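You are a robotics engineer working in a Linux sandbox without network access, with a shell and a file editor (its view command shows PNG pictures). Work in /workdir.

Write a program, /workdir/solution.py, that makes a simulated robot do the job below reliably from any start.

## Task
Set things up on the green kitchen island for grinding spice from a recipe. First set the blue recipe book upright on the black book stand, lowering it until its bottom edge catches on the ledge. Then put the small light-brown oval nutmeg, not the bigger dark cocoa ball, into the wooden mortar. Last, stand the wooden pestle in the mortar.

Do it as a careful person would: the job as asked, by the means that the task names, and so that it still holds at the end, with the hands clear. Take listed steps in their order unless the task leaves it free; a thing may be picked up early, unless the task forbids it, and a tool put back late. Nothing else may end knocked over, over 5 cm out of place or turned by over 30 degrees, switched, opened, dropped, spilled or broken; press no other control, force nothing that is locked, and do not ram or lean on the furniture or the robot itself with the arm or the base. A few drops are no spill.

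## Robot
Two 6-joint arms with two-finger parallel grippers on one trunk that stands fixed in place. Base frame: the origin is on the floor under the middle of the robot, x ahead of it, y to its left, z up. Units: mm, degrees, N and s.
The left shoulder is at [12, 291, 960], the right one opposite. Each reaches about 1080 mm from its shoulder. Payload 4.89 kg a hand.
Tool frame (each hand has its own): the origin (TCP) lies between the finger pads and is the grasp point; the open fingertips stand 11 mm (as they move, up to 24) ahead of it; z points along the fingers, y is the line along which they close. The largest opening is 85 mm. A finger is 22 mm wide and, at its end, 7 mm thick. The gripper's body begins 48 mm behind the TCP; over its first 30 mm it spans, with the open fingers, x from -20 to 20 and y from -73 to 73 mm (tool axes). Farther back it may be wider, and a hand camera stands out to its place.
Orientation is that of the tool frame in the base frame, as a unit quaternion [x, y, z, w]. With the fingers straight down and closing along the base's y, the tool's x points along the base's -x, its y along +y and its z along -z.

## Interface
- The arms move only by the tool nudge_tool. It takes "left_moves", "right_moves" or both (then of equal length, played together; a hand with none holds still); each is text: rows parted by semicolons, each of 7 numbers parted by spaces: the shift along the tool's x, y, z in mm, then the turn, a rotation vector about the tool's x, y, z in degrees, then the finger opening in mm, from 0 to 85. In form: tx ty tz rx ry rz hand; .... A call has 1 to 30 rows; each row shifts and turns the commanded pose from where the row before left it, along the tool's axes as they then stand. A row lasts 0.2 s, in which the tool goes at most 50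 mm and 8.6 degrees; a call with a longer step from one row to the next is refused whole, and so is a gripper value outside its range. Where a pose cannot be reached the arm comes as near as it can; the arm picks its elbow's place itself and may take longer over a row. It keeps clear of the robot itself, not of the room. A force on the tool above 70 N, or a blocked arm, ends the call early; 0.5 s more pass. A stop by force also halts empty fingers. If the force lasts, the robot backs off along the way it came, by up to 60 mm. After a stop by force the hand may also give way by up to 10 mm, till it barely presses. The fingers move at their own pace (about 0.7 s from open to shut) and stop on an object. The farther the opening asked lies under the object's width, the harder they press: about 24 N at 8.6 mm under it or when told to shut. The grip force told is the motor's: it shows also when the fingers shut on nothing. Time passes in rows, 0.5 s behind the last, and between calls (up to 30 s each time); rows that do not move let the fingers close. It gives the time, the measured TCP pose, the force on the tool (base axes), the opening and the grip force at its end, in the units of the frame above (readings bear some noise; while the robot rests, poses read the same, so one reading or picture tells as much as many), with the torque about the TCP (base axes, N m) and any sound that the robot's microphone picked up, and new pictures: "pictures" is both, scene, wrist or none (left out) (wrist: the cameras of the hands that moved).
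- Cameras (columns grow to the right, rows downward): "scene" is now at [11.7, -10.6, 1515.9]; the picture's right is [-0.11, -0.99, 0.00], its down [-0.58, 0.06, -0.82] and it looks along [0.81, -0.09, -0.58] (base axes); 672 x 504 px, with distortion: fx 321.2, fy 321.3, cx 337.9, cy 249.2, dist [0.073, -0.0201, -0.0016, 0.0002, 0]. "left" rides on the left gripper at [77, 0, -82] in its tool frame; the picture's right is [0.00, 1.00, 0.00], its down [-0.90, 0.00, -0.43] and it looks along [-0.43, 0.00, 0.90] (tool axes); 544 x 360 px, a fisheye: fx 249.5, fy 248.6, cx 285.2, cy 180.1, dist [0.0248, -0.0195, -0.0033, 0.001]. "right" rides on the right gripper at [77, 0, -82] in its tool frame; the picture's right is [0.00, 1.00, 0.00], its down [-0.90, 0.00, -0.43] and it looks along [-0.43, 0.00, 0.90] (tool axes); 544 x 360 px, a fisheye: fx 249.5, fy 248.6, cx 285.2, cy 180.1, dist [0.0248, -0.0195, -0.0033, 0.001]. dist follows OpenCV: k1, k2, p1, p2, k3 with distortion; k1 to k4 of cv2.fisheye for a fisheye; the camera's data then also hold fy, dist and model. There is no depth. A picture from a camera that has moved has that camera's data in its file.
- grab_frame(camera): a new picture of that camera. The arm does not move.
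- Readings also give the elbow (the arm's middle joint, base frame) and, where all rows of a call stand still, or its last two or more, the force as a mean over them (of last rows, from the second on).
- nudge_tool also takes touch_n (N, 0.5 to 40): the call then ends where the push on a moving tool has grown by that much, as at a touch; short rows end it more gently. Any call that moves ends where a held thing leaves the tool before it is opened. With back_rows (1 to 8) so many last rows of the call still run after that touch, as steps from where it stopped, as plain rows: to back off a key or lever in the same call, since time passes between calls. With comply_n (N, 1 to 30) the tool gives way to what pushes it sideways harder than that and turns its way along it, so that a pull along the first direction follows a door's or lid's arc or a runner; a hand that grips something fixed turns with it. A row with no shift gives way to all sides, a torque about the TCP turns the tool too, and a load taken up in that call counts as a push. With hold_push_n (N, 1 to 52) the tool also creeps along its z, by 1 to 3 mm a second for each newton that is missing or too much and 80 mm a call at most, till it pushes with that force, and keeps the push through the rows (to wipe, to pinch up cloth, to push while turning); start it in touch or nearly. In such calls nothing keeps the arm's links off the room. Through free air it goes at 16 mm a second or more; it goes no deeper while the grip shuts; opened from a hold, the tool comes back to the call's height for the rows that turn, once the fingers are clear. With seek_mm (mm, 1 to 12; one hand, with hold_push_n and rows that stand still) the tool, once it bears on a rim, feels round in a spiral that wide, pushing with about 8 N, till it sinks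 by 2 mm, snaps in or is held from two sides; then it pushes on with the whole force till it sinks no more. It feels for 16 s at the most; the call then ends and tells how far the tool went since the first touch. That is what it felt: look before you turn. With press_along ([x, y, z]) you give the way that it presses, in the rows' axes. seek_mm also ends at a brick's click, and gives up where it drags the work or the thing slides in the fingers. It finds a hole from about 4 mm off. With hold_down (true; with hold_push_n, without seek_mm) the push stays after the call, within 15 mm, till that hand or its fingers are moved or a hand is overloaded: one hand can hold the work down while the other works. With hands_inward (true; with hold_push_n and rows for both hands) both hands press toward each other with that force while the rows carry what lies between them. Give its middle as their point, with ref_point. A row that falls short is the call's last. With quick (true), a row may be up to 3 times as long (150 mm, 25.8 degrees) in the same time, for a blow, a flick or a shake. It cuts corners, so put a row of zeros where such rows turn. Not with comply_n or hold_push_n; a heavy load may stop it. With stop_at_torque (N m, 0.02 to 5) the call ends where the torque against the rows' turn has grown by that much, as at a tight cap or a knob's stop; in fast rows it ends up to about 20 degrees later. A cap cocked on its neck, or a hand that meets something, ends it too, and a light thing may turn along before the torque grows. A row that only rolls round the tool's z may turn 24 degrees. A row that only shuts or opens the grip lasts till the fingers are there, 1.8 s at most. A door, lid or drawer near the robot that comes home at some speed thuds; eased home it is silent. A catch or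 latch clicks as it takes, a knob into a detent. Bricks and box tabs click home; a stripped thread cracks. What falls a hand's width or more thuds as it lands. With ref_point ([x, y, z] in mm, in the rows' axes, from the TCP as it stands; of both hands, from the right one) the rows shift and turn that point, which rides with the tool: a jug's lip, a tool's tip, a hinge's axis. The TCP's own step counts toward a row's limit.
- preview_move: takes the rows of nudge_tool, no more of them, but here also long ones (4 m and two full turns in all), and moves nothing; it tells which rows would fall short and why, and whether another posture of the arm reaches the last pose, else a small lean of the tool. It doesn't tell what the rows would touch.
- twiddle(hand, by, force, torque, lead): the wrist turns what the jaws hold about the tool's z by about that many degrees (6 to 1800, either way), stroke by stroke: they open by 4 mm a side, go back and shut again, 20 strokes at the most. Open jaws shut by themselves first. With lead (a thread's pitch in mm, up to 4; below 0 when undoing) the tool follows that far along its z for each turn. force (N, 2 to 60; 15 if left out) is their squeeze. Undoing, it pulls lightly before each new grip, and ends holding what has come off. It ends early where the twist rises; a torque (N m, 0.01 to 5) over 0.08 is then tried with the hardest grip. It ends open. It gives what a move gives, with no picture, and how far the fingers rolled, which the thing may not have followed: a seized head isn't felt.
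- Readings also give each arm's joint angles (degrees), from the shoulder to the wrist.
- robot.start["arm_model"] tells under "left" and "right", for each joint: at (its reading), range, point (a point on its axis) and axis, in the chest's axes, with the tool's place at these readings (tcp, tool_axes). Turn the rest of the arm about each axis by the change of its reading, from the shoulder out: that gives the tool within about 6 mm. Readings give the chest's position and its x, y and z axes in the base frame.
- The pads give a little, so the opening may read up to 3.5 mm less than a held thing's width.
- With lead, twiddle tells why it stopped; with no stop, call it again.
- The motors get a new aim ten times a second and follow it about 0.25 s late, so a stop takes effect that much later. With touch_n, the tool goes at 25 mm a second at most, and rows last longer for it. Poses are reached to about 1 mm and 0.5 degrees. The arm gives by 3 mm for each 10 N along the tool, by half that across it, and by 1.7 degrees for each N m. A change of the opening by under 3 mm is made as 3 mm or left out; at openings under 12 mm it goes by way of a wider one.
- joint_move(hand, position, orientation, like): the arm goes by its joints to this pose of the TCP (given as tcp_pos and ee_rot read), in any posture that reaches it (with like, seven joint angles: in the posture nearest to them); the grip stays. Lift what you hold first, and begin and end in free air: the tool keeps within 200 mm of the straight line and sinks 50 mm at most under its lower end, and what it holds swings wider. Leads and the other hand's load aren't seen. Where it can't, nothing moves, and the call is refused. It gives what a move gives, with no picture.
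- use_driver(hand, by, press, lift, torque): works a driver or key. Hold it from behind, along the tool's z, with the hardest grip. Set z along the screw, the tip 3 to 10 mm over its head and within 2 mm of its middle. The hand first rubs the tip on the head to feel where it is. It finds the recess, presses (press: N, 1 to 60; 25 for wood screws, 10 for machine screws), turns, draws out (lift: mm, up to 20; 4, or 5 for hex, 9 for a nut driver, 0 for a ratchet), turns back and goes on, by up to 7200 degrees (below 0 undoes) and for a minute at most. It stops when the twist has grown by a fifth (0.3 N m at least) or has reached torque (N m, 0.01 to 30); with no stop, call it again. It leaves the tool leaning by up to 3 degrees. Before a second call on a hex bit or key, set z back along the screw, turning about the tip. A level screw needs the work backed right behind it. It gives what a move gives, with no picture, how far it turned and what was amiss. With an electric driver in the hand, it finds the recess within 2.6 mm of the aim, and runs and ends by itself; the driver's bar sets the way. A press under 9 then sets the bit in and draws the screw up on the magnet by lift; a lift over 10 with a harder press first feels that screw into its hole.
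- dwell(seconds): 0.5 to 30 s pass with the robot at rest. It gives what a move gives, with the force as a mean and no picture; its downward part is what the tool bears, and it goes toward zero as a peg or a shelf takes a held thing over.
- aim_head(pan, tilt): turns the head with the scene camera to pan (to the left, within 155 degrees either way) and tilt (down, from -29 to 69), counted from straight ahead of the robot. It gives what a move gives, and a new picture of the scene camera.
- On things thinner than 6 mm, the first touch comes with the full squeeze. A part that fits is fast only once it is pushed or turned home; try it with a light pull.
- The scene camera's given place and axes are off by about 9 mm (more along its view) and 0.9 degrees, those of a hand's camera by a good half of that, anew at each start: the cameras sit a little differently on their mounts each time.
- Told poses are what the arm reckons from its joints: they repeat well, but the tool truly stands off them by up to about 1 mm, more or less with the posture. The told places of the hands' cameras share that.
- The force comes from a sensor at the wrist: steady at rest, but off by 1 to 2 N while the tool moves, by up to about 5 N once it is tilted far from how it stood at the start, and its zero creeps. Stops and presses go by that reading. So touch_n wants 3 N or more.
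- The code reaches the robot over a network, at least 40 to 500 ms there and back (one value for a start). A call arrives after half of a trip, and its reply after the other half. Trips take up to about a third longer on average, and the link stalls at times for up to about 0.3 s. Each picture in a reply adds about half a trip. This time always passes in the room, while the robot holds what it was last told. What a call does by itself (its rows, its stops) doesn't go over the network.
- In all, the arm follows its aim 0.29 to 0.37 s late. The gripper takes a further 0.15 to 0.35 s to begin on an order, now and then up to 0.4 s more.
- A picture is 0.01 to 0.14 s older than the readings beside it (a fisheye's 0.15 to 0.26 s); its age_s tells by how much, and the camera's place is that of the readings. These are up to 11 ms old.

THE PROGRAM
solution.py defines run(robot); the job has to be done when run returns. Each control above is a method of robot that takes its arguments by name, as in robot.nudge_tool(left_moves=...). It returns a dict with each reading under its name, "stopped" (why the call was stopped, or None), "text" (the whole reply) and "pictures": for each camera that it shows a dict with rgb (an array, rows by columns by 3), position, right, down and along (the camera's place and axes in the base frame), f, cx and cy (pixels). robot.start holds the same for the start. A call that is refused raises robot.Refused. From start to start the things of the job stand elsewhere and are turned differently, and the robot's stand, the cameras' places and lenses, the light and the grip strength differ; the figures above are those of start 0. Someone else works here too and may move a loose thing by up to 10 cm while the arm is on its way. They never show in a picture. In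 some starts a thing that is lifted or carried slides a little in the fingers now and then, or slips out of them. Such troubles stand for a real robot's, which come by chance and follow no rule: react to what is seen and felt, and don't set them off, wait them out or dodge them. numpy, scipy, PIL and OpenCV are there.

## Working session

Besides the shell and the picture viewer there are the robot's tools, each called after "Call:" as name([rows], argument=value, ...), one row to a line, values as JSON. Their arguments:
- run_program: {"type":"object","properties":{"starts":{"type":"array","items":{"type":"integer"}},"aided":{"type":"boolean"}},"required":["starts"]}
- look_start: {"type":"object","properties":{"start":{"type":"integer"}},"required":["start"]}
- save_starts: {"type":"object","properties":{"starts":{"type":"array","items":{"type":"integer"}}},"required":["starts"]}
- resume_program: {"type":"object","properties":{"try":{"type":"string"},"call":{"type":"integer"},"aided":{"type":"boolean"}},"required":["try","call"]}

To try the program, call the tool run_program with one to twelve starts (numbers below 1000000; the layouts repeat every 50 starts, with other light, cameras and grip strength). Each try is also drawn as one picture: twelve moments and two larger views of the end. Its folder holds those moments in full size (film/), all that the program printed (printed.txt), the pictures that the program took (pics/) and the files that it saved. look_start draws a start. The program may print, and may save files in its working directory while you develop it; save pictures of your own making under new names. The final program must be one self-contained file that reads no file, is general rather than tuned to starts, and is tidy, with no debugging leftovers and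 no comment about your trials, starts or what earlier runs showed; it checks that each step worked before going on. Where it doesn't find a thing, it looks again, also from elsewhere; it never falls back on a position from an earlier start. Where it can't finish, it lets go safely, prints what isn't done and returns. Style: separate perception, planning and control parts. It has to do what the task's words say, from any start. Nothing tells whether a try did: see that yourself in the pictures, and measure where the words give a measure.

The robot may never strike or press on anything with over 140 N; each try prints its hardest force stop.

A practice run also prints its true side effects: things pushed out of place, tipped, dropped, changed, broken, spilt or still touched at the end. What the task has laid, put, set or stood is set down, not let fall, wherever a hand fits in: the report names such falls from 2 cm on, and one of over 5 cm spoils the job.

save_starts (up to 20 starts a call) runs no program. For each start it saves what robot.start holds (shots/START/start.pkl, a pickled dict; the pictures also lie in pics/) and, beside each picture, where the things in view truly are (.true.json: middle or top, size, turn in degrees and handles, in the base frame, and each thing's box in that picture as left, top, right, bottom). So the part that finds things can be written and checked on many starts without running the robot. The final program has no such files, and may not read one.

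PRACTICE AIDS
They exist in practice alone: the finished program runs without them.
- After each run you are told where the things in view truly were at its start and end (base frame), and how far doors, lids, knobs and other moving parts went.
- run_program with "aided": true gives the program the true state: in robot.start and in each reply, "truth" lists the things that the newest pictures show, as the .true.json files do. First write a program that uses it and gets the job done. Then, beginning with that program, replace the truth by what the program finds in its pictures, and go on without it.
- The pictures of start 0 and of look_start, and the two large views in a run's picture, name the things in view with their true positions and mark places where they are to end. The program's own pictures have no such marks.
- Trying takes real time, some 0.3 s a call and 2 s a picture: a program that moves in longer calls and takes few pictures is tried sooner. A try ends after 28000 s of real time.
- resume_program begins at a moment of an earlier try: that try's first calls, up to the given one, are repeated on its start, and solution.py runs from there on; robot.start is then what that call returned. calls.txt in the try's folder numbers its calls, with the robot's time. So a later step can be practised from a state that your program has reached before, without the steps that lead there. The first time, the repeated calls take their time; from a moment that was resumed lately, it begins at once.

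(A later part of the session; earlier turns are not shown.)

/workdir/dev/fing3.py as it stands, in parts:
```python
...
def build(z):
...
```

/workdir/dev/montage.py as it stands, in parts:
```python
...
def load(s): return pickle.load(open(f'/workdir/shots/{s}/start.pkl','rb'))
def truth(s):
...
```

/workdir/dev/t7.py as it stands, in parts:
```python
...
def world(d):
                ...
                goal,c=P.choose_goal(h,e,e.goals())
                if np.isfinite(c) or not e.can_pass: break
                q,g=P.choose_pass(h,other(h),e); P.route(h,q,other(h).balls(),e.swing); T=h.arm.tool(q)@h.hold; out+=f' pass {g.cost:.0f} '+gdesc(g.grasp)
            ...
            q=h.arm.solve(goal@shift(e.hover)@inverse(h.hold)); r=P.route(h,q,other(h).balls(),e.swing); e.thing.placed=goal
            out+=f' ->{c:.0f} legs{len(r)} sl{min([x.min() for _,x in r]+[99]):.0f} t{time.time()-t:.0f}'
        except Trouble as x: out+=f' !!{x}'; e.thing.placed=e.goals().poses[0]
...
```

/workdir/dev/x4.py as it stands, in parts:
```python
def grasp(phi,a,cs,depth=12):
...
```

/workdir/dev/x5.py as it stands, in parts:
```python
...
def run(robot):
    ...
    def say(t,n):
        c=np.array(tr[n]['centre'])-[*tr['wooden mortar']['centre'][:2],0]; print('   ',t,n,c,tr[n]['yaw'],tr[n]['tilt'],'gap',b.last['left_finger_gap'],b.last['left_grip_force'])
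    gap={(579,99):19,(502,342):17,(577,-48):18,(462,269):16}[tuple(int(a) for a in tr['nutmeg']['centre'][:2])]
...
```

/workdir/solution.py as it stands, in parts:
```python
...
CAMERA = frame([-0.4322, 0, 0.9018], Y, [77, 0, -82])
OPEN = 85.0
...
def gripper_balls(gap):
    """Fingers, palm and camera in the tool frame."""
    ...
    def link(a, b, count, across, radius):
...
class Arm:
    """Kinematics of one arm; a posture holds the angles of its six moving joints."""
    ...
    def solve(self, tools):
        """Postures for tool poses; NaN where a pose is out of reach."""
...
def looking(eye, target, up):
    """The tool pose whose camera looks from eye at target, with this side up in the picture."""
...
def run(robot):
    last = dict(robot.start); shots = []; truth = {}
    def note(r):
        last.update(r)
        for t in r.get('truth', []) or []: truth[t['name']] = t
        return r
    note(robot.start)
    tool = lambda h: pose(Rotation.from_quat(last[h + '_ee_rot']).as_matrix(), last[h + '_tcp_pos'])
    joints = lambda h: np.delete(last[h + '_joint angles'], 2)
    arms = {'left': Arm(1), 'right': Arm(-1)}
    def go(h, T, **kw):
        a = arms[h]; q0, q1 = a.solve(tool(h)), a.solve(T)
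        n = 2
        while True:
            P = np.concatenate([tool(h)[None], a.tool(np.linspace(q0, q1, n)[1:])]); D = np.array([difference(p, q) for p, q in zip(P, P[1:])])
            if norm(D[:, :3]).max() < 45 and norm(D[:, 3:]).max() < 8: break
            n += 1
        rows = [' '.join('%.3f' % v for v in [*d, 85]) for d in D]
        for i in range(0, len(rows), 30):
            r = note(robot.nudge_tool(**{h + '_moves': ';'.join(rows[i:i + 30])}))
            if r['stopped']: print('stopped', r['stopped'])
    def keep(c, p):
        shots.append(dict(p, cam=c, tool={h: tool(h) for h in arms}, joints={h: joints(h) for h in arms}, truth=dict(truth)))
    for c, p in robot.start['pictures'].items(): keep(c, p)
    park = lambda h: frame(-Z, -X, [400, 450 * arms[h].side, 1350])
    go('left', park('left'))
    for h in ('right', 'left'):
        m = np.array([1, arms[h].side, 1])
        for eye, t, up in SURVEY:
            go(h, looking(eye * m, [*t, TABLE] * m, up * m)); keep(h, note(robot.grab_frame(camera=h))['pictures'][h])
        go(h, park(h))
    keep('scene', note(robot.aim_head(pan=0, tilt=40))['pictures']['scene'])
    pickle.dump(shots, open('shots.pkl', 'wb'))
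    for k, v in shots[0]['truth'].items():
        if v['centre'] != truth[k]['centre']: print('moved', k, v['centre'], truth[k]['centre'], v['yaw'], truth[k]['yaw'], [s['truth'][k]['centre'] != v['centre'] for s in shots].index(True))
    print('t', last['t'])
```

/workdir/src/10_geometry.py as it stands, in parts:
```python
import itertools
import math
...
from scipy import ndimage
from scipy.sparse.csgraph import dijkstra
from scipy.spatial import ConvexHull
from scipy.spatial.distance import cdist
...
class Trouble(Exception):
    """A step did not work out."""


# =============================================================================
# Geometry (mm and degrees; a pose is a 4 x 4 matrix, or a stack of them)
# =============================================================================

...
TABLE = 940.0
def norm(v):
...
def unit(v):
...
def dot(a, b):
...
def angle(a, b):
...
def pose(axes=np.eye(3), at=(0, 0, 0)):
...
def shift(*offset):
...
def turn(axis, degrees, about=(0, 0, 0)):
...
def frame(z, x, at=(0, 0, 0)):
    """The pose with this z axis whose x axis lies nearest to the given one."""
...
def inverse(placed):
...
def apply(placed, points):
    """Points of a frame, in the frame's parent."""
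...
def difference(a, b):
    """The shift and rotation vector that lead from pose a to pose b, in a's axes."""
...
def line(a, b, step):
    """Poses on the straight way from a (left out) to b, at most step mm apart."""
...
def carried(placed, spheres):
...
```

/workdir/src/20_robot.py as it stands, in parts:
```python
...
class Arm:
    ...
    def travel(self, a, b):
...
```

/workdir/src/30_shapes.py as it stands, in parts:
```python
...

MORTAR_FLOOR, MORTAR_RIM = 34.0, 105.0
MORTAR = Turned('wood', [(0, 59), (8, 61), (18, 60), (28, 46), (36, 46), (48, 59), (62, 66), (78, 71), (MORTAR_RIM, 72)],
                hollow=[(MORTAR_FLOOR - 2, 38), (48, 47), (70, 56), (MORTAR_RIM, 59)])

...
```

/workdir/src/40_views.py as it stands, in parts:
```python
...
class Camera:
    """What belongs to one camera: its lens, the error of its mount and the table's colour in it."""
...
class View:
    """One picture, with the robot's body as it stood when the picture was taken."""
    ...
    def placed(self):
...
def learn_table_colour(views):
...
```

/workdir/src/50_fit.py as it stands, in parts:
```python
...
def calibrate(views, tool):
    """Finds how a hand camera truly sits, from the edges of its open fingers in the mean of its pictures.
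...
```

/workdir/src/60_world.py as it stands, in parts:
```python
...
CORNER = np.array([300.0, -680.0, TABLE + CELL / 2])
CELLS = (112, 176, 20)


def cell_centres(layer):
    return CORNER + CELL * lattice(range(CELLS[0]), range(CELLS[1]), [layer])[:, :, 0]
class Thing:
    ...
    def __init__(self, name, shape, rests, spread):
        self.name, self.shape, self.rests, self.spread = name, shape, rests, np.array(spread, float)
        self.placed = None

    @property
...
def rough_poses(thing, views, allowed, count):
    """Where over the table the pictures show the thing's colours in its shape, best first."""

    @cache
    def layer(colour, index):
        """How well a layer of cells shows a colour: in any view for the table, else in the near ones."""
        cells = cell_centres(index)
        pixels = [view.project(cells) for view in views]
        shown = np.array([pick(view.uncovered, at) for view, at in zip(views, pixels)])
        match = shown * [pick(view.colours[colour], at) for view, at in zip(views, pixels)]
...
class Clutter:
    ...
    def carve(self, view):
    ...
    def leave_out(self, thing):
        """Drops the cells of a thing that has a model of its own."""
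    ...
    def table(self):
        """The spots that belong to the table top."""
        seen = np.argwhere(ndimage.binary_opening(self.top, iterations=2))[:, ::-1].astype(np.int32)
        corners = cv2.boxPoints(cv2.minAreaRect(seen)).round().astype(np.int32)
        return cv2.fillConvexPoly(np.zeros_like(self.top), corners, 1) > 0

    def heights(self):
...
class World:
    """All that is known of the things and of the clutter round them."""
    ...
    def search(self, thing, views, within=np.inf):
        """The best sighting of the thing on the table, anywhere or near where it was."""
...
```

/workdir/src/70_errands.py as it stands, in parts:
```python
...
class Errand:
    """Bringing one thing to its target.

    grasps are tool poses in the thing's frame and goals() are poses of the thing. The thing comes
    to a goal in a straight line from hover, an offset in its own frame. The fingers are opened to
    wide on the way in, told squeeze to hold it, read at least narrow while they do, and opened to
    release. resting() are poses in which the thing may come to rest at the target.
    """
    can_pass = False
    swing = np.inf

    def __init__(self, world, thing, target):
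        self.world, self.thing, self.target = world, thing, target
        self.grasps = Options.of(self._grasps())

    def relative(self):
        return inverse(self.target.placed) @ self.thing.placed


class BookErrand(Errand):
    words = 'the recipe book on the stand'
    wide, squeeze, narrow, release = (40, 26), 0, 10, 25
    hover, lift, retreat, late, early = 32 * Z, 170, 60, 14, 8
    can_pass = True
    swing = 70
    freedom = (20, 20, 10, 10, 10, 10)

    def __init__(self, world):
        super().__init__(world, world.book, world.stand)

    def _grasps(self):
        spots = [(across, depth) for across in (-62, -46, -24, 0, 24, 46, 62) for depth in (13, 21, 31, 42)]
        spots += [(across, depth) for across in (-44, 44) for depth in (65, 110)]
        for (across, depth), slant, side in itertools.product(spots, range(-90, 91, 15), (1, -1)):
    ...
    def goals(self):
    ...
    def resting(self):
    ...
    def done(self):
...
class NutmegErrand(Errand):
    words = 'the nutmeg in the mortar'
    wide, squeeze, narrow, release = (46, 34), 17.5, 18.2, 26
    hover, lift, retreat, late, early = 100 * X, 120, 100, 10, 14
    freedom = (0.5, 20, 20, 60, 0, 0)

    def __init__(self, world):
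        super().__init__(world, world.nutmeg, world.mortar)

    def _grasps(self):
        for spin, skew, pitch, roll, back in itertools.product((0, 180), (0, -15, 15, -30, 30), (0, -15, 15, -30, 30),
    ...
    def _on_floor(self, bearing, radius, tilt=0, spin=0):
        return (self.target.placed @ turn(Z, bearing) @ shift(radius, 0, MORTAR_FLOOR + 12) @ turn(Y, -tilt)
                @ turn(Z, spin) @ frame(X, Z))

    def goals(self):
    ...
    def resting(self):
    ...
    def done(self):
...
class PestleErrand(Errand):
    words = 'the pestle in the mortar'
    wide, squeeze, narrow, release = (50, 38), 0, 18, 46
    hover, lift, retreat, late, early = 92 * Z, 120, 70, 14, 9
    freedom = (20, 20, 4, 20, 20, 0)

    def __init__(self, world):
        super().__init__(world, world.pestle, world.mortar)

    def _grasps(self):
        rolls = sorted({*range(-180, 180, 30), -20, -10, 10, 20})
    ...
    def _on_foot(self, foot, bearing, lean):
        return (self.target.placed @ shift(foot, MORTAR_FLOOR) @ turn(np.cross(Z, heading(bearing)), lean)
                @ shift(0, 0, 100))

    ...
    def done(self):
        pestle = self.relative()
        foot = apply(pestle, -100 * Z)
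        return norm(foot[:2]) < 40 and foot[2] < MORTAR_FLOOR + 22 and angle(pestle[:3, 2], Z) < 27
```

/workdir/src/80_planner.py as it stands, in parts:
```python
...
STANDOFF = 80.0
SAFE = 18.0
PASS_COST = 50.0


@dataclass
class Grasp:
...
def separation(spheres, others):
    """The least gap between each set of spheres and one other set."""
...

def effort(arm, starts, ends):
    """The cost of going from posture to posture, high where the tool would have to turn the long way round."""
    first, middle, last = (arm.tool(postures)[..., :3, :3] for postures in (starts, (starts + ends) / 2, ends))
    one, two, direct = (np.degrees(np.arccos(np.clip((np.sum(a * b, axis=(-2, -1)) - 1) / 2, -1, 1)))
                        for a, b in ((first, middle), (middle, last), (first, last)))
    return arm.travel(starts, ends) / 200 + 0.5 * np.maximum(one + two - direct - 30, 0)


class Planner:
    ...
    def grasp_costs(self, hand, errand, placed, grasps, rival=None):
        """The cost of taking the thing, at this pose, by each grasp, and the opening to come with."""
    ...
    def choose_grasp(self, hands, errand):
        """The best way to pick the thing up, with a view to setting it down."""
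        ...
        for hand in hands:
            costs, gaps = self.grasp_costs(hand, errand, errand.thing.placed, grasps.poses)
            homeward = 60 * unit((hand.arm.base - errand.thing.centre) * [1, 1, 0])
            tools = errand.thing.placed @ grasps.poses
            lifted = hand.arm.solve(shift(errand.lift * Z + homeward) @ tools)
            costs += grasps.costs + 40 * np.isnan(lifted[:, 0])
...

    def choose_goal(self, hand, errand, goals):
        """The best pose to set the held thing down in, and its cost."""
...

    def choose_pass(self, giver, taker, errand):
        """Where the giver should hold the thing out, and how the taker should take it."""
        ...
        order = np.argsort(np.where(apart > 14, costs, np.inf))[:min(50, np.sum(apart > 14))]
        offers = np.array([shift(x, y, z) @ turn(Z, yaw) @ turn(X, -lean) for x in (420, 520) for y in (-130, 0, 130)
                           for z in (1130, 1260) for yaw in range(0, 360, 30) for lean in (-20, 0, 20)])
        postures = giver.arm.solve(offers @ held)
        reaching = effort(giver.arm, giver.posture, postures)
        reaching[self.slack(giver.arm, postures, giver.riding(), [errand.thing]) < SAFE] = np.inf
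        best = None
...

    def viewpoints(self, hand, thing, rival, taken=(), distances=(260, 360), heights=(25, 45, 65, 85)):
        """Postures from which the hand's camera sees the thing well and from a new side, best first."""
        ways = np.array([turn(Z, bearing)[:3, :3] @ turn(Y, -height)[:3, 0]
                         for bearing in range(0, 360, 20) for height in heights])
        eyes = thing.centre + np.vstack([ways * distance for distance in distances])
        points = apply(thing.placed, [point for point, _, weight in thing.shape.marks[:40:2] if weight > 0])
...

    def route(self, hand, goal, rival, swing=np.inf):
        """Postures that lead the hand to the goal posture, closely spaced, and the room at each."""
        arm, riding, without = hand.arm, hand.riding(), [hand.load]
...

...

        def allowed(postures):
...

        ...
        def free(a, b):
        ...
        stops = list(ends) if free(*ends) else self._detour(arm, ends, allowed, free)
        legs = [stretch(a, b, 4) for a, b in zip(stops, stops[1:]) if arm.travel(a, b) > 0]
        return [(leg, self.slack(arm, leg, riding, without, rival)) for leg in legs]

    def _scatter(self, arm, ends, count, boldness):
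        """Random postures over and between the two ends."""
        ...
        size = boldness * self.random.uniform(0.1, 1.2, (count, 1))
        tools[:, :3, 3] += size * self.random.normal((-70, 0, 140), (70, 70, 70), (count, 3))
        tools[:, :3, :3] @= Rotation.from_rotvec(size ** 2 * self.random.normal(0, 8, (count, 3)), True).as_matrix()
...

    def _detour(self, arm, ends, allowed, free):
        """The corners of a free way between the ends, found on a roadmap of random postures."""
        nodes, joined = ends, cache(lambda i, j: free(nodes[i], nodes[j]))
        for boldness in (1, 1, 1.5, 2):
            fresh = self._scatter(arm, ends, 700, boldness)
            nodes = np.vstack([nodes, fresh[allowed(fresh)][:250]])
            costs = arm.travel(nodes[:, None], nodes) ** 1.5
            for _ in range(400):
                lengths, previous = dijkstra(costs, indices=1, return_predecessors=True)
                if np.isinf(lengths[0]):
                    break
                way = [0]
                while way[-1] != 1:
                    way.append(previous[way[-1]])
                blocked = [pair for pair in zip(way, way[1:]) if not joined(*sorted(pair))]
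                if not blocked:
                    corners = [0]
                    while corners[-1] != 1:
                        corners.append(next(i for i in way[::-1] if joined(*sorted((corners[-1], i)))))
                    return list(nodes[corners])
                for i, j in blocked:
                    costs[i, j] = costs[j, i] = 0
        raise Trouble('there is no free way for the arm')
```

```bash
cd /workdir; python - <<'EOF'
s=open('src/80_planner.py').read()
i=s.index("    def _detour(")
s=s[:i]+'''    def _detour(self, arm, ends, allowed, free):
        """The corners of a free way between the ends, found by growing a tree of postures from each."""
        trees = [[ends[:1]], [ends[1:]]]
        for boldness in (1, 1, 1.5, 2):
            nodes = self._scatter(arm, ends, 500, boldness)
            nodes = nodes[allowed(nodes)][:120]
            for node in sorted(nodes, key=lambda node: arm.travel(ends, node).sum() + self.random.uniform(0, 400)):
                ways = []
                for tree in trees:
                    nearest = sorted(tree, key=lambda way: arm.travel(way[-1], node))[:2]
                    way = next((np.vstack([way, node]) for way in nearest if free(way[-1], node)), None)
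                    if way is not None:
                        tree.append(way)
                        ways.append(way)
                if len(ways) == 2:
                    corners, rest = [ends[0]], np.vstack([ways[0][1:], ways[1][-2::-1]])
                    while len(rest):
                        farthest = next((i for i in range(len(rest) - 1, 0, -1) if free(corners[-1], rest[i])), 0)
                        corners, rest = corners + [rest[farthest]], rest[farthest + 1:]
                    return corners
        raise Trouble('there is no free way for the arm')
'''
s=s.replace("tools[:, :3, 3] += size * self.random.normal((-70, 0, 140), (70, 70, 70), (count, 3))","tools[:, :3, 3] += size * self.random.normal(150 * Z + 130 * homeward(arm, tools[:, :3, 3]), 70)")
s=s.replace("""            homeward = 60 * unit((hand.arm.base - errand.thing.centre) * [1, 1, 0])
""","").replace("shift(errand.lift * Z + homeward)","shift(errand.lift * Z + 60 * homeward(hand.arm, errand.thing.centre))")
s=s.replace("def effort(",'''def homeward(arm, points):
    return unit((arm.base - points) * [1, 1, 0])


def effort(''')
open('src/80_planner.py','w').write(s)
s=open('src/10_geometry.py').read()
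s=s.replace("from scipy.sparse.csgraph import dijkstra\n","")
open('src/10_geometry.py','w').write(s)
s=open('dev/t7.py').read()
s=s.replace("if np.isfinite(c) or not e.can_pass: break","if c<70 or not e.can_pass: break").replace("legs{len(r)}","L{len(r)}/{sum(len(x) for x,_ in r)*4}")
open('dev/t7.py','w').write(s)
EOF
(python dev/t7.py "range(0,12)" > /tmp/a.txt & python dev/t7.py "range(12,25)" > /tmp/b.txt; wait; cat /tmp/a.txt /tmp/b.txt)
```

```text
 0 | r 37 g26 phi-60 a46 d31 s1 ->13 L4/948 sl13 t1 | l 17 g46  ->11 L2/460 sl26 t3 | l 15 g50  ->3 L2/716 sl16 t1
 1 | r 36 g40 phi-30 a0 d31 s-1 ->10 L4/1064 sl12 t1 | l 15 g46  ->11 L2/340 sl26 t4 | l 15 g50  ->3 L3/836 sl6 t1
 2 | r 34 g26 phi30 a24 d31 s-1 ->9 L4/788 sl11 t1 | l 15 g46  ->13 L2/596 sl25 t2 | l 14 g50  ->3 L4/660 sl7 t1
 3 | r 35 g26 phi-30 a0 d31 s-1 ->9 L4/856 sl12 t1 | l 15 g46  ->12 L2/504 sl24 t2 | l 17 g50  ->3 L2/780 sl7 t1
 4 | r 77 g26 phi-60 a46 d31 s1 pass 19 phi45 a-62 d42 s1 ->15 L3/1384 sl18 t6 | l 14 g46  ->11 L2/332 sl25 t3 | l 19 g50  ->3 L3/820 sl6 t1
 5 | r 30 g26 phi-30 a0 d31 s-1 ->11 L4/1176 sl11 t1 | l 15 g46  ->12 L2/420 sl25 t4 | l 15 g50  ->3 L4/876 sl7 t1
 6 | r 52 g40 phi45 a62 d21 s-1 ->7 L4/740 sl11 t1 | l 15 g46  ->12 L2/448 sl19 t2 | l 16 g50  ->3 L4/1016 sl8 t1
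 7 | l 47 g26 phi60 a-62 d31 s1 ->11 L4/1104 sl13 t1 | l 14 g46  ->12 L2/468 sl23 t3 | l 35 g38  ->3 L3/904 sl2 t1
 8 | l 57 g26 phi60 a-46 d13 s1 ->9 L4/1324 sl12 t2 | l 16 g46  ->12 L2/592 sl25 t2 | l 17 g50  ->3 L3/692 sl6 t1
 9 | r 81 g26 phi-60 a46 d31 s1 pass 17 phi0 a-24 d31 s1 ->8 L2/840 sl17 t7 | l 14 g46  ->11 L3/416 sl21 t2 | l 27 g50  ->3 L4/936 sl7 t2
10 | r 29 g26 phi15 a-24 d31 s-1 ->7 L4/904 sl12 t1 | l 15 g46  ->11 L2/312 sl26 t4 | l 17 g50  ->3 L4/1196 sl6 t1
11 | r 56 g40 phi-60 a46 d21 s-1 ->19 L4/1496 sl11 t3 | l 16 g46  ->12 L2/472 sl21 t3 | l 35 g38  ->3 L3/824 sl7 t1
12 | r 81 g26 phi-60 a46 d31 s1 pass 75 phi-90 a44 d110 s-1 pass 22 phi-15 a46 d31 s1 ->14 L2/936 sl17 t8 | l 16 g46  ->13 L2/692 sl26 t2 | l 24 g50  ->3 L3/740 sl4 t1
13 | r 40 g26 phi-45 a0 d21 s-1 ->9 L5/1240 sl12 t1 | l 15 g46  ->12 L2/484 sl25 t2 | l 14 g50  ->3 L3/704 sl7 t1
14 | r 28 g26 phi-15 a0 d31 s-1 ->7 L5/1212 sl12 t2 | l 15 g46  ->13 L2/588 sl24 t2 | l 14 g50  ->3 L3/696 sl7 t1
15 | r 29 g26 phi-15 a0 d31 s-1 ->9 L6/1584 sl10 t1 | l 15 g46  ->11 L2/308 sl24 t2 | l 35 g50  ->19 L4/1264 sl5 t1
16 | r 80 g26 phi-60 a46 d31 s1 pass 147 phi75 a-44 d110 s1 pass 144 phi-60 a46 d42 s1 pass 145 phi75 a-44 d110 s1 ->inf L0/0 sl99 t12 | r 17 g46  ->12 L2/476 sl21 t1 | l 14 g50  ->3 L3/768 sl7 t1
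17 | l 47 g26 phi60 a-62 d31 s1 ->10 L4/960 sl12 t1 | l 14 g46  ->11 L3/340 sl27 t3 | l 18 g50  ->3 L2/676 sl1 t1
18 | r 23 g40 phi0 a0 d31 s1 ->7 L3/1004 sl12 t1 | l 14 g46  ->12 L3/524 sl26 t2 | l 15 g50  ->3 L3/684 sl5 t1
19 | r 27 g26 phi-30 a0 d31 s-1 ->10 L4/1056 sl10 t1 | l 15 g46  ->12 L3/496 sl23 t2 | l 15 g50  ->3 L2/672 sl18 t1
20 | r 40 g26 phi-45 a0 d21 s-1 ->12 L5/1772 sl10 t1 | l 14 g46  ->12 L2/420 sl22 t2 | l 25 g50  ->3 L3/788 sl-2 t1
21 | r 35 g26 phi-30 a0 d31 s-1 ->9 L4/804 sl12 t1 | l 15 g46  ->12 L2/488 sl26 t2 | l 15 g50  ->3 L3/792 sl6 t1
23 | r 29 g40 phi-30 a0 d31 s-1 ->11 L4/1536 sl13 t2 | l 14 g46  ->11 L2/452 sl25 t3 | l 17 g50  ->3 L3/632 sl8 t1
24 | r 44 g26 phi60 a-46 d31 s-1 ->13 L5/980 sl10 t1 | l 16 g46  ->12 L2/544 sl26 t2 | l 14 g50  ->3 L3/732 sl8 t1
```

```bash
cd /workdir; df -h /workdir | tail -1; du -sh runs; grep -h "stopped\|grip 1[6-9]" runs/00[67]*/printed.txt | sort | uniq -c | cut -c1-200; grep -h "done nutmeg\|end nutmeg\|in pestle\|end pestle" runs/007*/printed.txt; ls runs/007_start18 runs/007_start18/film | head -30
cat > src/90_control.py <<'EOF'
# =============================================================================
# Control: the hands
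# =============================================================================

MAX_ROWS = 30
TOUCH = 4.0


class Link:
    """The robot, with its latest readings."""

    def __init__(self, robot):
        self.robot, self.readings = robot, dict(robot.start)

    def call(self, control, **arguments):
        try:
            reply = getattr(self.robot, control)(**arguments)
        except self.robot.Refused as refusal:
            raise Trouble(f'{control} was refused: {refusal}') from refusal
        self.readings.update(reply)
        return reply


class Hand:
    """One arm with its gripper and camera; load is the thing it holds, and hold that thing's pose in the tool."""

    def __init__(self, link, name, side):
        self.link, self.name, self.arm = link, name, Arm(side)
        self.camera = Camera(link.robot.start['pictures'][name])
        self.home = self.arm.solve(frame(-Z, -X, (400, 450 * side, 1350)))
        self.opening = OPEN
        self.load = self.hold = self.least_gap = None

    def read(self, name):
        return self.link.readings[f'{self.name}_{name}']

    @property
    def tool(self):
        return pose(Rotation.from_quat(self.read('ee_rot')).as_matrix(), self.read('tcp_pos'))

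    @property
    def posture(self):
        return np.delete(self.read('joint angles'), 2)

    @property
    def gap(self):
        return self.read('finger_gap')

    def riding(self):
        own = gripper_balls(self.gap)
        return np.vstack([own, carried(self.hold, self.load.shape.cover)]) if self.load else own

    def balls(self, *postures):
        """The arm with its load, as it stands and in the given postures."""
        return self.arm.balls(np.array([self.posture, *postures]), self.riding()).reshape(-1, 4)

    def _nudge(self, steps, **options):
        rows = ';'.join(' '.join(f'{value:.3f}' for value in (*step, self.opening)) for step in steps)
        stopped = self.link.call('nudge_tool', **{f'{self.name}_moves': rows}, **options)['stopped']
        if self.load:
            thing = self.load
            thing.placed = self.tool @ self.hold
            if self.gap < self.least_gap or 'left the tool' in str(stopped):
                self.load = None
                raise Trouble(f'the {thing.name} slipped out of the fingers')
        return stopped

    def _play(self, tools, **options):
        """Goes through the poses, one to a row; tells why it stopped early, if it did."""
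        tools = list(tools)
        while tools:
            way = [self.tool, *line(self.tool, tools[0], 48), *tools[1:]]
            way, tools = way[:MAX_ROWS + 1], way[MAX_ROWS + 1:]
            stopped = self._nudge([difference(a, b) for a, b in zip(way, way[1:])], **options)
            if stopped:
                return stopped
            if norm(self.tool[:3, 3] - way[-1][:3, 3]) > 10:
                return 'it fell short'
        return None

    def move(self, tools):
        """Goes through the poses and comes to rest."""
        stopped = self._play([*tools, tools[-1], tools[-1]])
        if stopped:
            raise Trouble(f'the {self.name} arm did not get there: {stopped}')

    def follow(self, legs):
        """Follows a route, slowly where it leaves little room, with a pause at each corner."""
        tools = [self.tool]
        for postures, slack in legs:
            way = self.arm.tool(postures)
            paces = np.clip(1.2 * slack, 10, 30 if self.load else 42)
            for tool, following, pace in zip(way, way[1:], paces):
                step = difference(tools[-1], following)
                if max(norm(step[:3]), 6 * norm(step[3:])) > pace:
                    tools.append(tool)
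            tools += [way[-1], way[-1]]
        self.move(tools)

    def creep(self, *targets, step=4.0):
        """Feels its way through the target poses; tells whether it touched something."""
        corners = [self.tool, *targets]
        tools = np.concatenate([line(a, b, step) for a, b in zip(corners, corners[1:])])
        return bool(self._play(tools, touch_n=TOUCH))

    def withdraw(self, distance):
        self.move(line(self.tool, self.tool @ shift(0, 0, -distance), 8))

    def open_to(self, opening):
        """Opens or shuts the fingers; they then count as empty."""
        self.load, before, self.opening = None, self.opening, opening
        if opening != before:
            self._nudge([np.zeros(6)])

    def grip(self, errand, grasp):
        """Shuts the fingers on the errand's thing, no harder than the errand allows."""
        for opening in errand.squeezes:
            self.open_to(opening)
            if self.read('grip_force') > 3:
                break
        self.least_gap = max(errand.narrow, self.opening + 0.7)
        if not self.least_gap < self.gap < errand.release:
            raise Trouble(f'the fingers did not get hold of the {errand.thing.name}')
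        self.load, self.hold = errand.thing, inverse(grasp)


# =============================================================================
# Control: the job
# =============================================================================

# Each stop of a survey: the camera's place, the spot it looks at and the side that is up (left hand).
SURVEY = (((430, 400, 1420), (850, 250), (-1, 0.3, 0)), ((560, 300, 1380), (640, 300), (-0.7, -1, 0)),
          ((520, 620, 1370), (640, 440), (-0.7, -1, 0)), ((730, 470, 1400), (740, 430), (0.2, -1, 0)),
          ((800, 170, 1400), (790, 170), (0.6, -1, 0)), ((470, 110, 1380), (600, 110), (0.1, -1, 0)))
TURNS = 14


class Job:
    def __init__(self, robot):
        self.link = Link(robot)
        self.hands = (Hand(self.link, 'right', -1), Hand(self.link, 'left', 1))
        self.world = World()
        self.planner = Planner(self.world)

    def other(self, hand):
        return self.hands[hand is self.hands[0]]

    def holder(self, thing):
        return next((hand for hand in self.hands if hand.load is thing), None)

    def travel(self, hand, posture, **limits):
        hand.follow(self.planner.route(hand, posture, self.other(hand).balls(), **limits))

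    def go(self, hand, posture, **limits):
        """Travels, after sending the other hand home if it is in the way."""
        other = self.other(hand)
        sweep = hand.arm.balls(np.linspace(hand.posture, posture, 12), hand.riding())
        if not other.load and separation(sweep, other.balls()).min() < 30:
            self.travel(other, other.home)
        self.travel(hand, posture, **limits)

    def view(self, hand):
        picture = self.link.call('grab_frame', camera=hand.name)['pictures'][hand.name]
        body = np.vstack([each.arm.balls(each.posture, gripper_balls(each.gap)) for each in self.hands])
        return View(picture, hand.camera, body)

    def look(self):
        return [self.view(hand) for hand in self.hands]

    def watch(self, hand, thing, placed, plans=(), views=()):
        """Turns a free hand's camera on a pose of the thing, clear of the postures planned for the other arm."""
        other = self.other(hand)
        eyes = [view.eye for view in views] + [apply(other.tool, CAMERA[:3, 3])]
        for posture in self.planner.viewpoints(hand, thing, placed, other.balls(*plans), eyes)[:40:10]:
            with contextlib.suppress(NoWay):
                return self.travel(hand, posture)

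    def survey(self):
        """Looks over the whole table with both hands' cameras."""
        views = []
        for hand in self.hands:
            mirror, own = np.array([1, hand.arm.side, 1]), []
            hand.open_to(OPEN)
            for eye, spot, up in SURVEY:
                self.go(hand, hand.arm.solve(looking(eye * mirror, (*spot, TABLE) * mirror, up * mirror)))
                own.append(self.view(hand))
            if hand.camera.table_colour is None:
                learn_table_colour(own)
                calibrate(own, hand.tool)
            views += own
            self.travel(hand, hand.home)
        return views

    def find(self, thing, errand=None, within=NEAR):
        """Finds a thing again, from where the cameras are or else from elsewhere; tells how far it has moved."""
        before, views = thing.centre, self.look()
        free = itertools.cycle(sorted((hand for hand in self.hands if not hand.load),
                                      key=lambda hand: norm(hand.arm.base - before)))
        for retry in range(4):
            if self.world.locate(thing, views, within, errand):
                return views, norm(thing.centre - before)
            hand = next(free)
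            self.watch(hand, thing, thing.placed, views=views)
            views = views[-4:] + [self.view(hand)]
        if not any(hand.load for hand in self.hands):
            views = self.survey()
        if not self.world.locate(thing, views, np.inf, errand):
            raise Trouble(f'the {thing.name} is not to be seen')
        return views, np.inf

    def take(self, errand, plan):
        """Comes in along the fingers and shuts them on the thing."""
        hand, tool = plan.hand, errand.thing.placed @ plan.grasp
        try:
            touched = hand.creep(tool @ shift(0, 0, 20 - STANDOFF), tool)
            if touched and norm(hand.tool[:3, 3] - tool[:3, 3]) > 5:
                raise Trouble(f'the fingers met something on their way to the {errand.thing.name}')
            hand.grip(errand, inverse(errand.thing.placed) @ hand.tool if touched else plan.grasp)
        except Trouble:
            hand.open_to(plan.gap)
            hand.move(line(hand.tool, tool @ shift(0, 0, -STANDOFF), 8))
            raise

    def pick_up(self, errand):
        thing = errand.thing
        plan = self.planner.choose_grasp(self.hands, errand)
        hand, tool = plan.hand, thing.placed @ plan.grasp
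        hand.open_to(plan.gap)
        self.go(hand, hand.arm.solve(tool @ shift(0, 0, -STANDOFF)))
        self.watch(self.other(hand), thing, thing.placed, [hand.arm.solve(tool)])
        views, moved = self.find(thing, errand)
        if moved > 8 or norm(difference(tool, thing.placed @ plan.grasp)[3:]) > errand.slew:
            for other in errand.beside:
                self.world.locate(other, views)
            if moved > 8 or not self.planner.still_fits(errand, plan):
                return
        errand.origin, thing.sure = thing.placed, False
        self.take(errand, plan)
        hand.move(line(hand.tool, shift(25 * Z + 6 * homeward(hand.arm, thing.centre)) @ hand.tool, 6))

    def pass_over(self, giver, errand):
        """Passes the thing to the other hand, which can take it another way."""
        thing, taker = errand.thing, self.other(giver)
        posture, plan = self.planner.choose_pass(giver, taker, errand)
        self.go(giver, posture, swing=errand.swing)
        taker.open_to(plan.gap)
        self.watch(taker, thing, thing.placed)
        views = self.look()
        self.world.follow(giver, views)
        _, plan = self.planner.choose_pass(giver, taker, errand, thing.placed[None])
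        taker.open_to(plan.gap)
        self.travel(taker, taker.arm.solve(thing.placed @ plan.grasp @ shift(0, 0, -STANDOFF)))
        self.world.follow(giver, views + [self.view(taker)])
        self.take(errand, plan)
        giver.open_to(errand.wide[0])
        giver.withdraw(STANDOFF)
        self.travel(giver, giver.home)

    def line_up(self, hand, errand):
        """Brings the held thing over its goal, looking on the way; gives the goal, or None if it is out of reach."""
        for attempt in range(6):
            goal, cost = self.planner.choose_goal(hand, errand, errand.goals())
            if cost > errand.bearable:
                return None
            hover, tool = (goal @ shift(offset) @ inverse(hand.hold) for offset in (errand.hover, 0 * Z))
            step = difference(hand.tool, hover)
            if attempt and norm(step[:3]) < 8 and norm(step[3:]) < 4:
                return goal
            plans = hand.arm.solve(np.array([hover, tool, tool @ shift(0, 0, -errand.retreat)]))
            self.go(hand, plans[0], swing=errand.swing, short=0 if attempt else 120)
            if not attempt:
                self.watch(self.other(hand), errand.thing, goal, plans)
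            views, _ = self.find(errand.target)
            if errand.pivots:
                self.world.follow(hand, views)
        raise Trouble(f'the {errand.thing.name} does not come to rest over the {errand.target.name}')

    def set_down(self, hand, errand):
        """Lowers the held thing until it bears on its target, and lets go once the pictures agree."""
        goal = self.line_up(hand, errand)
        if goal is None:
            if not errand.can_pass:
                raise Trouble(f'the {errand.target.name} is out of reach')
            return self.pass_over(hand, errand)
        hover, near, beyond = (goal @ shift(height * unit(errand.hover)) @ inverse(hand.hold)
                               for height in (norm(errand.hover), errand.early + 4, -errand.late))
        touched = hand.creep(hover, near) or hand.creep(beyond, step=2)
        height = dot(apply(inverse(goal), errand.thing.placed[:3, 3]), unit(errand.hover))
        before = errand.target.centre
        self.world.locate(errand.target, self.look())
        if not touched or height > errand.early or norm(errand.target.centre - before) > 12:
            hand.move(line(hand.tool, hover, 8))
            raise Trouble(f'the {errand.thing.name} did not come down on the {errand.target.name} as it should')
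        hand.open_to(errand.release)
        hand.withdraw(errand.retreat)

    def carry_out(self, errand):
        """Works at an errand, a step at a time, until its thing is seen to rest at the target."""
        thing = errand.thing
        for _ in range(TURNS):
            try:
                if self.holder(thing):
                    self.set_down(self.holder(thing), errand)
                elif not thing.sure:
                    self.find(thing, errand, 2 * NEAR)
                elif not errand.done():
                    self.pick_up(errand)
                if thing.sure and not self.holder(thing) and errand.done():
                    return
            except Trouble as trouble:
                print(f'Trying again: {trouble}.')
        raise Trouble('too many attempts failed')

    def run(self):
        errands = [kind(self.world) for kind in (BookErrand, NutmegErrand, PestleErrand)]
        try:
            self.world.chart(self.survey())
            while errands:
                self.carry_out(errands[0])
                errands.pop(0)
        except Trouble as trouble:
            print(f'Giving up: {trouble}. Not done: {", ".join(errand.words for errand in errands)}.')
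        for hand in self.hands:
            with contextlib.suppress(Trouble):
                self.go(hand, hand.home)


def run(robot):
    Job(robot).run()
EOF
python - <<'EOF'
import re
def sub(f,a,b):
    s=open(f).read(); assert a in s,(f,a); open(f,'w').write(s.replace(a,b))
sub('src/10_geometry.py','import itertools','import contextlib\nimport itertools')
sub('src/10_geometry.py','''    """A step did not work out."""
''','''    """A step did not work out."""


class NoWay(Trouble):
    """No route was found for an arm."""
''')
sub('src/80_planner.py',"raise Trouble('there is no free way","raise NoWay('there is no free way")
sub('src/80_planner.py','''def viewpoints(self, hand, thing, rival, taken=(), distances=(260, 360), heights=(25, 45, 65, 85)):
        """Postures from which the hand's camera sees the thing well and from a new side, best first."""''','''def viewpoints(self, hand, thing, placed, rival, taken):
        """Postures from which the hand's camera sees the thing, so placed, well and from a new side, best first."""
        centre = apply(placed, thing.shape.middle)''')
s=open('src/80_planner.py').read(); i=s.index("        ways = np.array([turn(Z, bearing)"); j=s.index("    def route(")
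b=s[i:j].replace('thing.centre','centre').replace('thing.placed','placed').replace('in heights','in (25, 45, 65, 85)').replace('in distances','in (260, 360, 480)').replace('[:400]','[:600]')
open('src/80_planner.py','w').write(s[:i]+b+s[j:])
sub('src/80_planner.py','''def route(self, hand, goal, rival, swing=np.inf):
        """Postures that lead the hand to the goal posture, closely spaced, and the room at each."""''','''def route(self, hand, goal, rival, swing=np.inf, short=0):
        """Legs of closely spaced postures that lead to the goal posture, or so far short of it, and the room at each.

        swing limits the lever by which the load's weight turns it in the fingers.
        """
        if np.isnan(goal[0]):
            raise NoWay('the arm does not reach so far')''')
sub('src/80_planner.py','''        legs = [stretch(a, b, 4) for a, b in zip(stops, stops[1:]) if arm.travel(a, b) > 0]
        return [(leg, self.slack(arm, leg, riding, without, rival)) for leg in legs]''','''        legs = []
        for leg in (stretch(a, b, 4) for a, b in zip(stops, stops[1:])):
            close = np.cumsum(norm(arm.tool(leg)[:, :3, 3] - end_tools[1, :3, 3]) < short) > 0
            if not close.all():
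                legs.append((leg[~close], self.slack(arm, leg[~close], riding, without, rival)))
            if close.any():
                break
        return legs''')
sub('src/80_planner.py','''def choose_pass(self, giver, taker, errand):''','''def choose_pass(self, giver, taker, errand, offers=OFFERS):''')
sub('src/80_planner.py','''        offers = np.array([shift(x, y, z) @ turn(Z, yaw) @ turn(X, -lean) for x in (420, 520) for y in (-130, 0, 130)
                           for z in (1130, 1260) for yaw in range(0, 360, 30) for lean in (-20, 0, 20)])
''','')
sub('src/80_planner.py','''PASS_COST = 50.0
''','''PASS_COST = 50.0
OFFERS = np.array([shift(x, y, z) @ turn(Z, yaw) @ turn(X, -lean) for x in (420, 520) for y in (-130, 0, 130)
                   for z in (1130, 1260) for yaw in range(0, 360, 30) for lean in (-20, 0, 20)])
''')
sub('src/80_planner.py','''    def choose_goal(''','''    def still_fits(self, errand, plan):
        return np.isfinite(self.grasp_costs(plan.hand, errand, errand.thing.placed, plan.grasp[None])[0][0])

    def choose_goal(''')
sub('src/80_planner.py',"[errand.thing]) < SAFE] = np.inf","[errand.thing]) < 5 + SAFE * (len(offers) > 1)] = np.inf")
sub('src/70_errands.py','''    can_pass = False
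    swing = np.inf
''','''    can_pass, pivots = False, True
    swing = np.inf
    bearable = 1000
    beside = ()
    slew = 4
''')
sub('src/70_errands.py',"wide, squeeze, narrow, release = (40, 26), 0, 10, 25","wide, squeezes, narrow, release = (40, 26), (0,), 10, 25")
sub('src/70_errands.py',"wide, squeeze, narrow, release = (46, 34), 17.5, 18.2, 26","wide, squeezes, narrow, release = (46, 34), (24, 20.5, 17.5), 18, 26\n    pivots = False")
sub('src/70_errands.py',"wide, squeeze, narrow, release = (50, 38), 0, 18, 46","wide, squeezes, narrow, release = (50, 38), (0,), 18, 46")
sub('src/70_errands.py',"    swing = 70\n","    swing, bearable = 70, 80\n")
sub('src/70_errands.py',"world.book, world.stand)\n","world.book, world.stand)\n        self.beside = (world.pot,)\n")
sub('src/60_world.py',"        self.placed = None\n","        self.placed, self.sure = None, False\n")
sub('src/60_world.py',"CELLS = (112, 176, 20)\n","CELLS = (112, 176, 20)\nNEAR = 130.0\nFAIR, CLEAR = 0.4, 0.62\n")
sub('src/60_world.py','''[:, ::-1].astype(np.int32)
''','''[:, ::-1].astype(np.int32)
        if not len(seen):
            return np.ones(CELLS[:2], bool)
''')
open('src/60_world.py','a').write('''
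    def chart(self, views):
        """Finds all things, and the clutter, in the pictures of a survey."""
        for view in views:
            self.clutter.carve(view)
        for thing in self.things:
            thing.placed = self.search(thing, views).placed
        for thing in self.things:
            sighting = self.fit(thing, [thing.placed], views)
            thing.placed, thing.sure = sighting.placed, sighting.rating > FAIR
            if thing.sure:
                self.clutter.leave_out(thing)

    def locate(self, thing, views, within=NEAR, errand=None):
        """Looks for the thing where it was, where its errand leaves it and on the table; tells whether it is found."""
        best = self.fit(thing, [thing.placed], views)
        if best.rating < CLEAR:
            rivals = [self.search(thing, views, within)]
            if errand and norm((thing.centre - errand.target.centre)[:2]) < within + 50:
                rivals.append(self.fit(thing, errand.resting(), views, errand.freedom))
            best = max([best, *rivals], key=lambda sighting: sighting.rating + 0.05 * (sighting is best))
        thing.sure = best.rating > FAIR
        if thing.sure:
            thing.placed = best.placed
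        return thing.sure

    def follow(self, hand, views):
        """Finds how the held thing has slid and turned between the finger pads."""
        thing, tool, spread = hand.load, hand.tool, (12, 0.7, 12, 1, 12, 1)
        best = self.fit(thing, [tool @ hand.hold], views, spread, tool)
        if best.rating < CLEAR:
            guesses = [shift(-drop * Z) @ tool @ turn(Y, swing) @ hand.hold for drop in (0, 15) for swing in range(-48, 49, 8)]
            best = max(best, self.fit(thing, guesses, views, spread, tool), key=lambda sighting: sighting.rating)
        if best.rating > FAIR / 2:
            thing.placed, hand.hold = best.placed, inverse(tool) @ best.placed
''')
EOF
cat > dev/tail.py <<'EOF'


# ---- development tail: records every reply and logs against the truth ----
import pickle, time, traceback, os
NAMES = {'mortar': 'wooden mortar'}
class Rec:
    def __init__(s, robot, log):
        s.robot, s.Refused, s.start, s.log = robot, robot.Refused, robot.start, log
        s.calls = [('start', {}, s.pack(robot.start))]; s.truth = {}; s.first = {}; s.t = 0; s.r = dict(robot.start); s.note(robot.start)
    def pack(s, r):
        r = dict(r); r.pop('text', None)
        r['pictures'] = {k: dict(p, rgb=cv2.imencode('.png', p['rgb'])[1]) for k, p in (r.get('pictures') or {}).items()}
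        return r
    def note(s, r):
        s.r.update(r); s.t = r.get('t', s.t)
        for t in r.get('truth') or []:
            old = s.truth.get(t['name']); s.truth[t['name']] = t
            if old and t['name'] in ('book stand', 'wooden mortar') and norm(np.subtract(old['centre'], t['centre'])) > 3:
                s.log(f"!! {t['name']} moved {old['centre']} {old['yaw']} -> {t['centre']} {t['yaw']}")
    def __getattr__(s, name):
        def call(**kw):
            r = getattr(s.robot, name)(**kw); s.calls.append((name, kw, s.pack(r))); s.note(r)
            if name == 'nudge_tool':
                h = 'left' if 'left_moves' in kw else 'right'; rows = kw[h + '_moves'].split(';')
                s.log(f"    {h[0]} {len(rows)}{'T' if 'touch_n' in kw else ''} {np.round(r[h + '_tcp_pos']).astype(int)} g{rows[-1].split()[-1][:4]}/{r[h + '_finger_gap']} {r[h + '_grip_force']}N F{r[h + '_wrist_force']} {r['stopped'] or ''}")
            return r
        return call
def instrument(rec, log):
    def rel(thing):
        t = rec.truth.get(NAMES.get(thing.name, thing.name))
        if t is None or thing.placed is None: return ''
        c = thing.placed[:3, 3].copy()
        if thing.name in ('mortar', 'book stand'): c[2] = t['centre'][2]
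        return f"err{np.round(c - t['centre']).astype(int)} true{np.round(t['centre']).astype(int)} yaw{t['yaw']} tilt{t['tilt']}"
    def wrap(cls, name, before=None, after=None):
        f = getattr(cls, name)
        def g(self, *a, **k):
            if before: log(before(self, *a, **k))
            r = f(self, *a, **k)
            if after: log(after(r, self, *a, **k))
            return r
        setattr(cls, name, g)
    rat = []
    f0 = World.fit
    def fit(self, thing, *a, **k):
        r = f0(self, thing, *a, **k); rat.append(f'{r.rating:.2f}/{r.seen}'); return r
    World.fit = fit
    def flush():
        out = ' '.join(rat); rat.clear(); return out
    wrap(World, 'chart', after=lambda r, w, v: 'chart ' + ' '.join(flush().split()[6:]) + '\n' + '\n'.join(f'      {t.name} {rel(t)}' for t in w.things))
    wrap(World, 'locate', after=lambda r, w, t, v, *a, **k: f'  locate {t.name} v{len(v)} {r} [{flush()}] {rel(t)} up{angle(t.placed[:3, 2], Z):.0f}')
    holds = []
    wrap(World, 'follow', before=lambda w, h, v: holds.append(h.hold), after=lambda r, w, h, v: f'  follow [{flush()}] {(lambda d: np.round(d, 1))(difference(pose(), h.hold @ inverse(holds[-1])))} {rel(h.load)}')
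    def gd(p, e):
        z = p.grasp[:3, 2]
        return f'{p.hand.name} cost{p.cost:.0f} gap{p.gap} at{np.round(p.grasp[:3, 3]).astype(int)} z{np.round(z, 2)} phi{math.degrees(math.atan2(z[0], -z[2])):.0f} s{p.grasp[1, 1]:.0f}'
    wrap(Planner, 'choose_grasp', after=lambda r, p, hs, e: '  grasp ' + gd(r, e))
    wrap(Planner, 'choose_pass', after=lambda r, p, g, t, e, *a: '  pass ' + gd(r[1], e))
    wrap(Planner, 'choose_goal', after=lambda r, p, h, e, g: f'  goal cost{r[1]:.0f} at{np.round((inverse(e.target.placed) @ r[0])[:3, 3]).astype(int)} up{angle(r[0][:3, 2], Z):.0f}')
    for n in ('pick_up', 'set_down', 'pass_over', 'survey'):
        wrap(Job, n, before=lambda j, *a, n=n: n.upper() + ' ' + (a[-1].thing.name if a else ''))
def dev_run(robot, out='log.txt', save=True):
    lines = []; t0 = time.time(); box = []
    def log(text):
        if text: lines.append(f'{len(box[0].calls) - 1 if box else 0:3d} {box[0].t if box else 0:5.0f} {text}')
    rec = Rec(robot, log); box.append(rec); instrument(rec, log)
    import builtins
    globals()['print'] = lambda *a: (builtins.print(len(rec.calls) - 1, *a), log('PRINT ' + ' '.join(map(str, a))))
    try:
        job = Job(rec); job.run()
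    except Exception:
        log(traceback.format_exc()); builtins.print(traceback.format_exc()[-600:])
    finally:
        open(out, 'w').write('\n'.join(lines) + '\n')
        if save: pickle.dump(rec.calls, open('rec.pkl', 'wb'))
    builtins.print(f't{rec.t:.0f} calls{len(rec.calls)} real{time.time() - t0:.0f} cpu{time.process_time():.0f}')
    return job
def run(robot):
    dev_run(robot)
EOF
cat > dev/build.sh <<'EOF'
#!/bin/bash
# build.sh [dev]
cd /workdir
python - "$1" <<'PY'
import glob,sys
s='\n\n'.join(open(f).read().strip('\n')+'\n' for f in sorted(glob.glob('src/[0-9]*.py')))
s=s.replace('"""\n\n\nimport contextlib','"""\n\nimport contextlib')
if sys.argv[1]=='dev': s+=open('dev/tail.py').read()
open('solution.py','w').write(s)
PY
python -c "import solution" && wc -l solution.py
EOF
chmod +x dev/build.sh; dev/build.sh dev
python - <<'EOF'
import sys; sys.path.insert(0,'/workdir')
from solution import *
for s in (1,-1):
    a=Arm(s); m=np.array([1,s,1])
    for eye,spot,up in SURVEY: print(a.solve(looking(eye*m,(*spot,TABLE)*m,up*m)).round())
    break
EOF
```

```text
/dev/vda        252G  2.3G   79G   3% /
728M	runs
      1 left grip 16 19.2 7.9 [-0.3, 0.4, 0.7] None
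      1 left grip 16 19.2 8.1 [-0.2, 0.2, 0.6] None
      1 left grip 17 19.2 6.0 [0.0, 0.1, 0.4] None
      1 left grip 17 19.2 6.1 [0.2, -0.2, 0.1] None
      1 left grip 18 19.2 4.8 [-0.1, -0.2, 0.6] None
      1 left grip 18 19.2 5.1 [-0.4, 0.1, 0.8] None
      1 left grip 19 19.5 1.3 [0.4, 0.5, 0.7] None
      1 left grip 19 19.5 1.5 [0.3, 0.3, 0.6] None
      1 left grip 19 20.1 0.7 [0.0, 0.4, 0.4] None
      3 stopped stopped in row 10 (left hand): the force on the tool changed
      2 stopped stopped in row 10 (left hand): the force on the tool changed by as much as was asked; the commanded pose now lies on the row's line, as far along as the tool got
      1 stopped stopped in row 10 (right hand): the force on the tool changed by as much as was asked; the commanded pose now lies on the row's line, as far along as the tool got
      1 stopped stopped in row 5 (right hand): the held thing left the tool; the commanded pose is now the measured one
      2 stopped stopped in row 6 (left hand): the force on the tool changed 
      1 stopped stopped in row 7 (left hand): the force on the tool changed 
      1 stopped stopped in row 8 (left hand): the force on the tool changed 
      1 stopped stopped in row 9 (left hand): the force on the tool changed 
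    done nutmeg [-16.   3. 990.] -17.0 20 gap 27.9 0.0
    in pestle [  18.   -5. 1075.] 165.0 93 gap 27.3 21.4
    end pestle [  22.   -6. 1075.] 9.0 90 gap 50.5 0.0
    end nutmeg [-18.   3. 990.] -15.0 21 gap 50.5 0.0
    done nutmeg [-12.  10. 990.] -26.0 18 gap 28.8 0.0
    in pestle [  16.  -14. 1075.] 169.0 91 gap 27.2 19.8
    end pestle [  16.  -13. 1075.] 147.0 91 gap 49.5 0.1
    end nutmeg [-12.  11. 990.] -26.0 19 gap 49.5 0.1
    done nutmeg [-15.   3. 990.] -179.0 0 gap 27.5 0.3
    in pestle [  20.   -4. 1075.] -15.0 88 gap 27.3 43.6
    end pestle [  17.   -3. 1075.] -6.0 90 gap 50.0 0.0
    end nutmeg [-17.   1. 990.] -163.0 12 gap 50.0 0.0
    done nutmeg [-17.   2. 990.] 160.0 28 gap 28.5 0.0
    in pestle [  18.   -2. 1075.] -54.0 89 gap 27.3 21.0
    end pestle [  38.    7. 1048.] 22.0 45 gap 50.4 0.1
    end nutmeg [-25.  17. 990.] 77.0 45 gap 50.4 0.1
runs/007_start18:
calls.txt
film
film.png
pics
printed.txt
shots.pkl
solution.py

runs/007_start18/film:
00_0s.png
01_5s.png
02_11s.png
03_17s.png
04_22s.png
05_30s.png
06_42s.png
07_54s.png
08_60s.png
09_80s.png
10_80s.png
11_80s.png
1639 solution.py
[-17.  -9.  69.  74.  78. -32.]
[-13.  10.  58.  59.  71.  39.]
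[-46.  23.  43.  32.  64.  -7.]
[-28.  30.  31.  52.  61.  70.]
[ -0.  31.  34.  77.  68. 123.]
[  6. -13.  93. 101.  67. 102.]
```

```bash
cd /workdir; cat > dev/sub.py <<'EOF'
def sub(f,a,b,n=1):
    import glob
    f=glob.glob(f'/workdir/src/{f}*')[0] if f[:2].isdigit() else '/workdir/'+f
    s=open(f).read(); assert s.count(a)>=1,(f,a); assert n==0 or s.count(a)==n,(f,a,s.count(a)); open(f,'w').write(s.replace(a,b))
def between(f,a,b,new):
    import glob
    f=glob.glob(f'/workdir/src/{f}*')[0]; s=open(f).read(); i=s.index(a); j=s.index(b,i+1) if b else len(s); open(f,'w').write(s[:i]+new+s[j:])
EOF
cd dev; python - <<'EOF'
from sub import *
sub('30','MORTAR_FLOOR, MORTAR_RIM = 34.0, 105.0','MORTAR_FLOOR, MORTAR_RIM = 40.0, 105.0')
sub('30','(MORTAR_FLOOR - 2, 38)','(32, 38)')
sub('70','MORTAR_FLOOR + 12)','MORTAR_FLOOR + 10.5)')
sub('70','@ shift(0, 0, 100))','@ shift(0, 0, 95))')
sub('70','foot[2] < MORTAR_FLOOR + 22','foot[2] < MORTAR_FLOOR + 16')
EOF
./build.sh dev
```

```text
1639 solution.py
```

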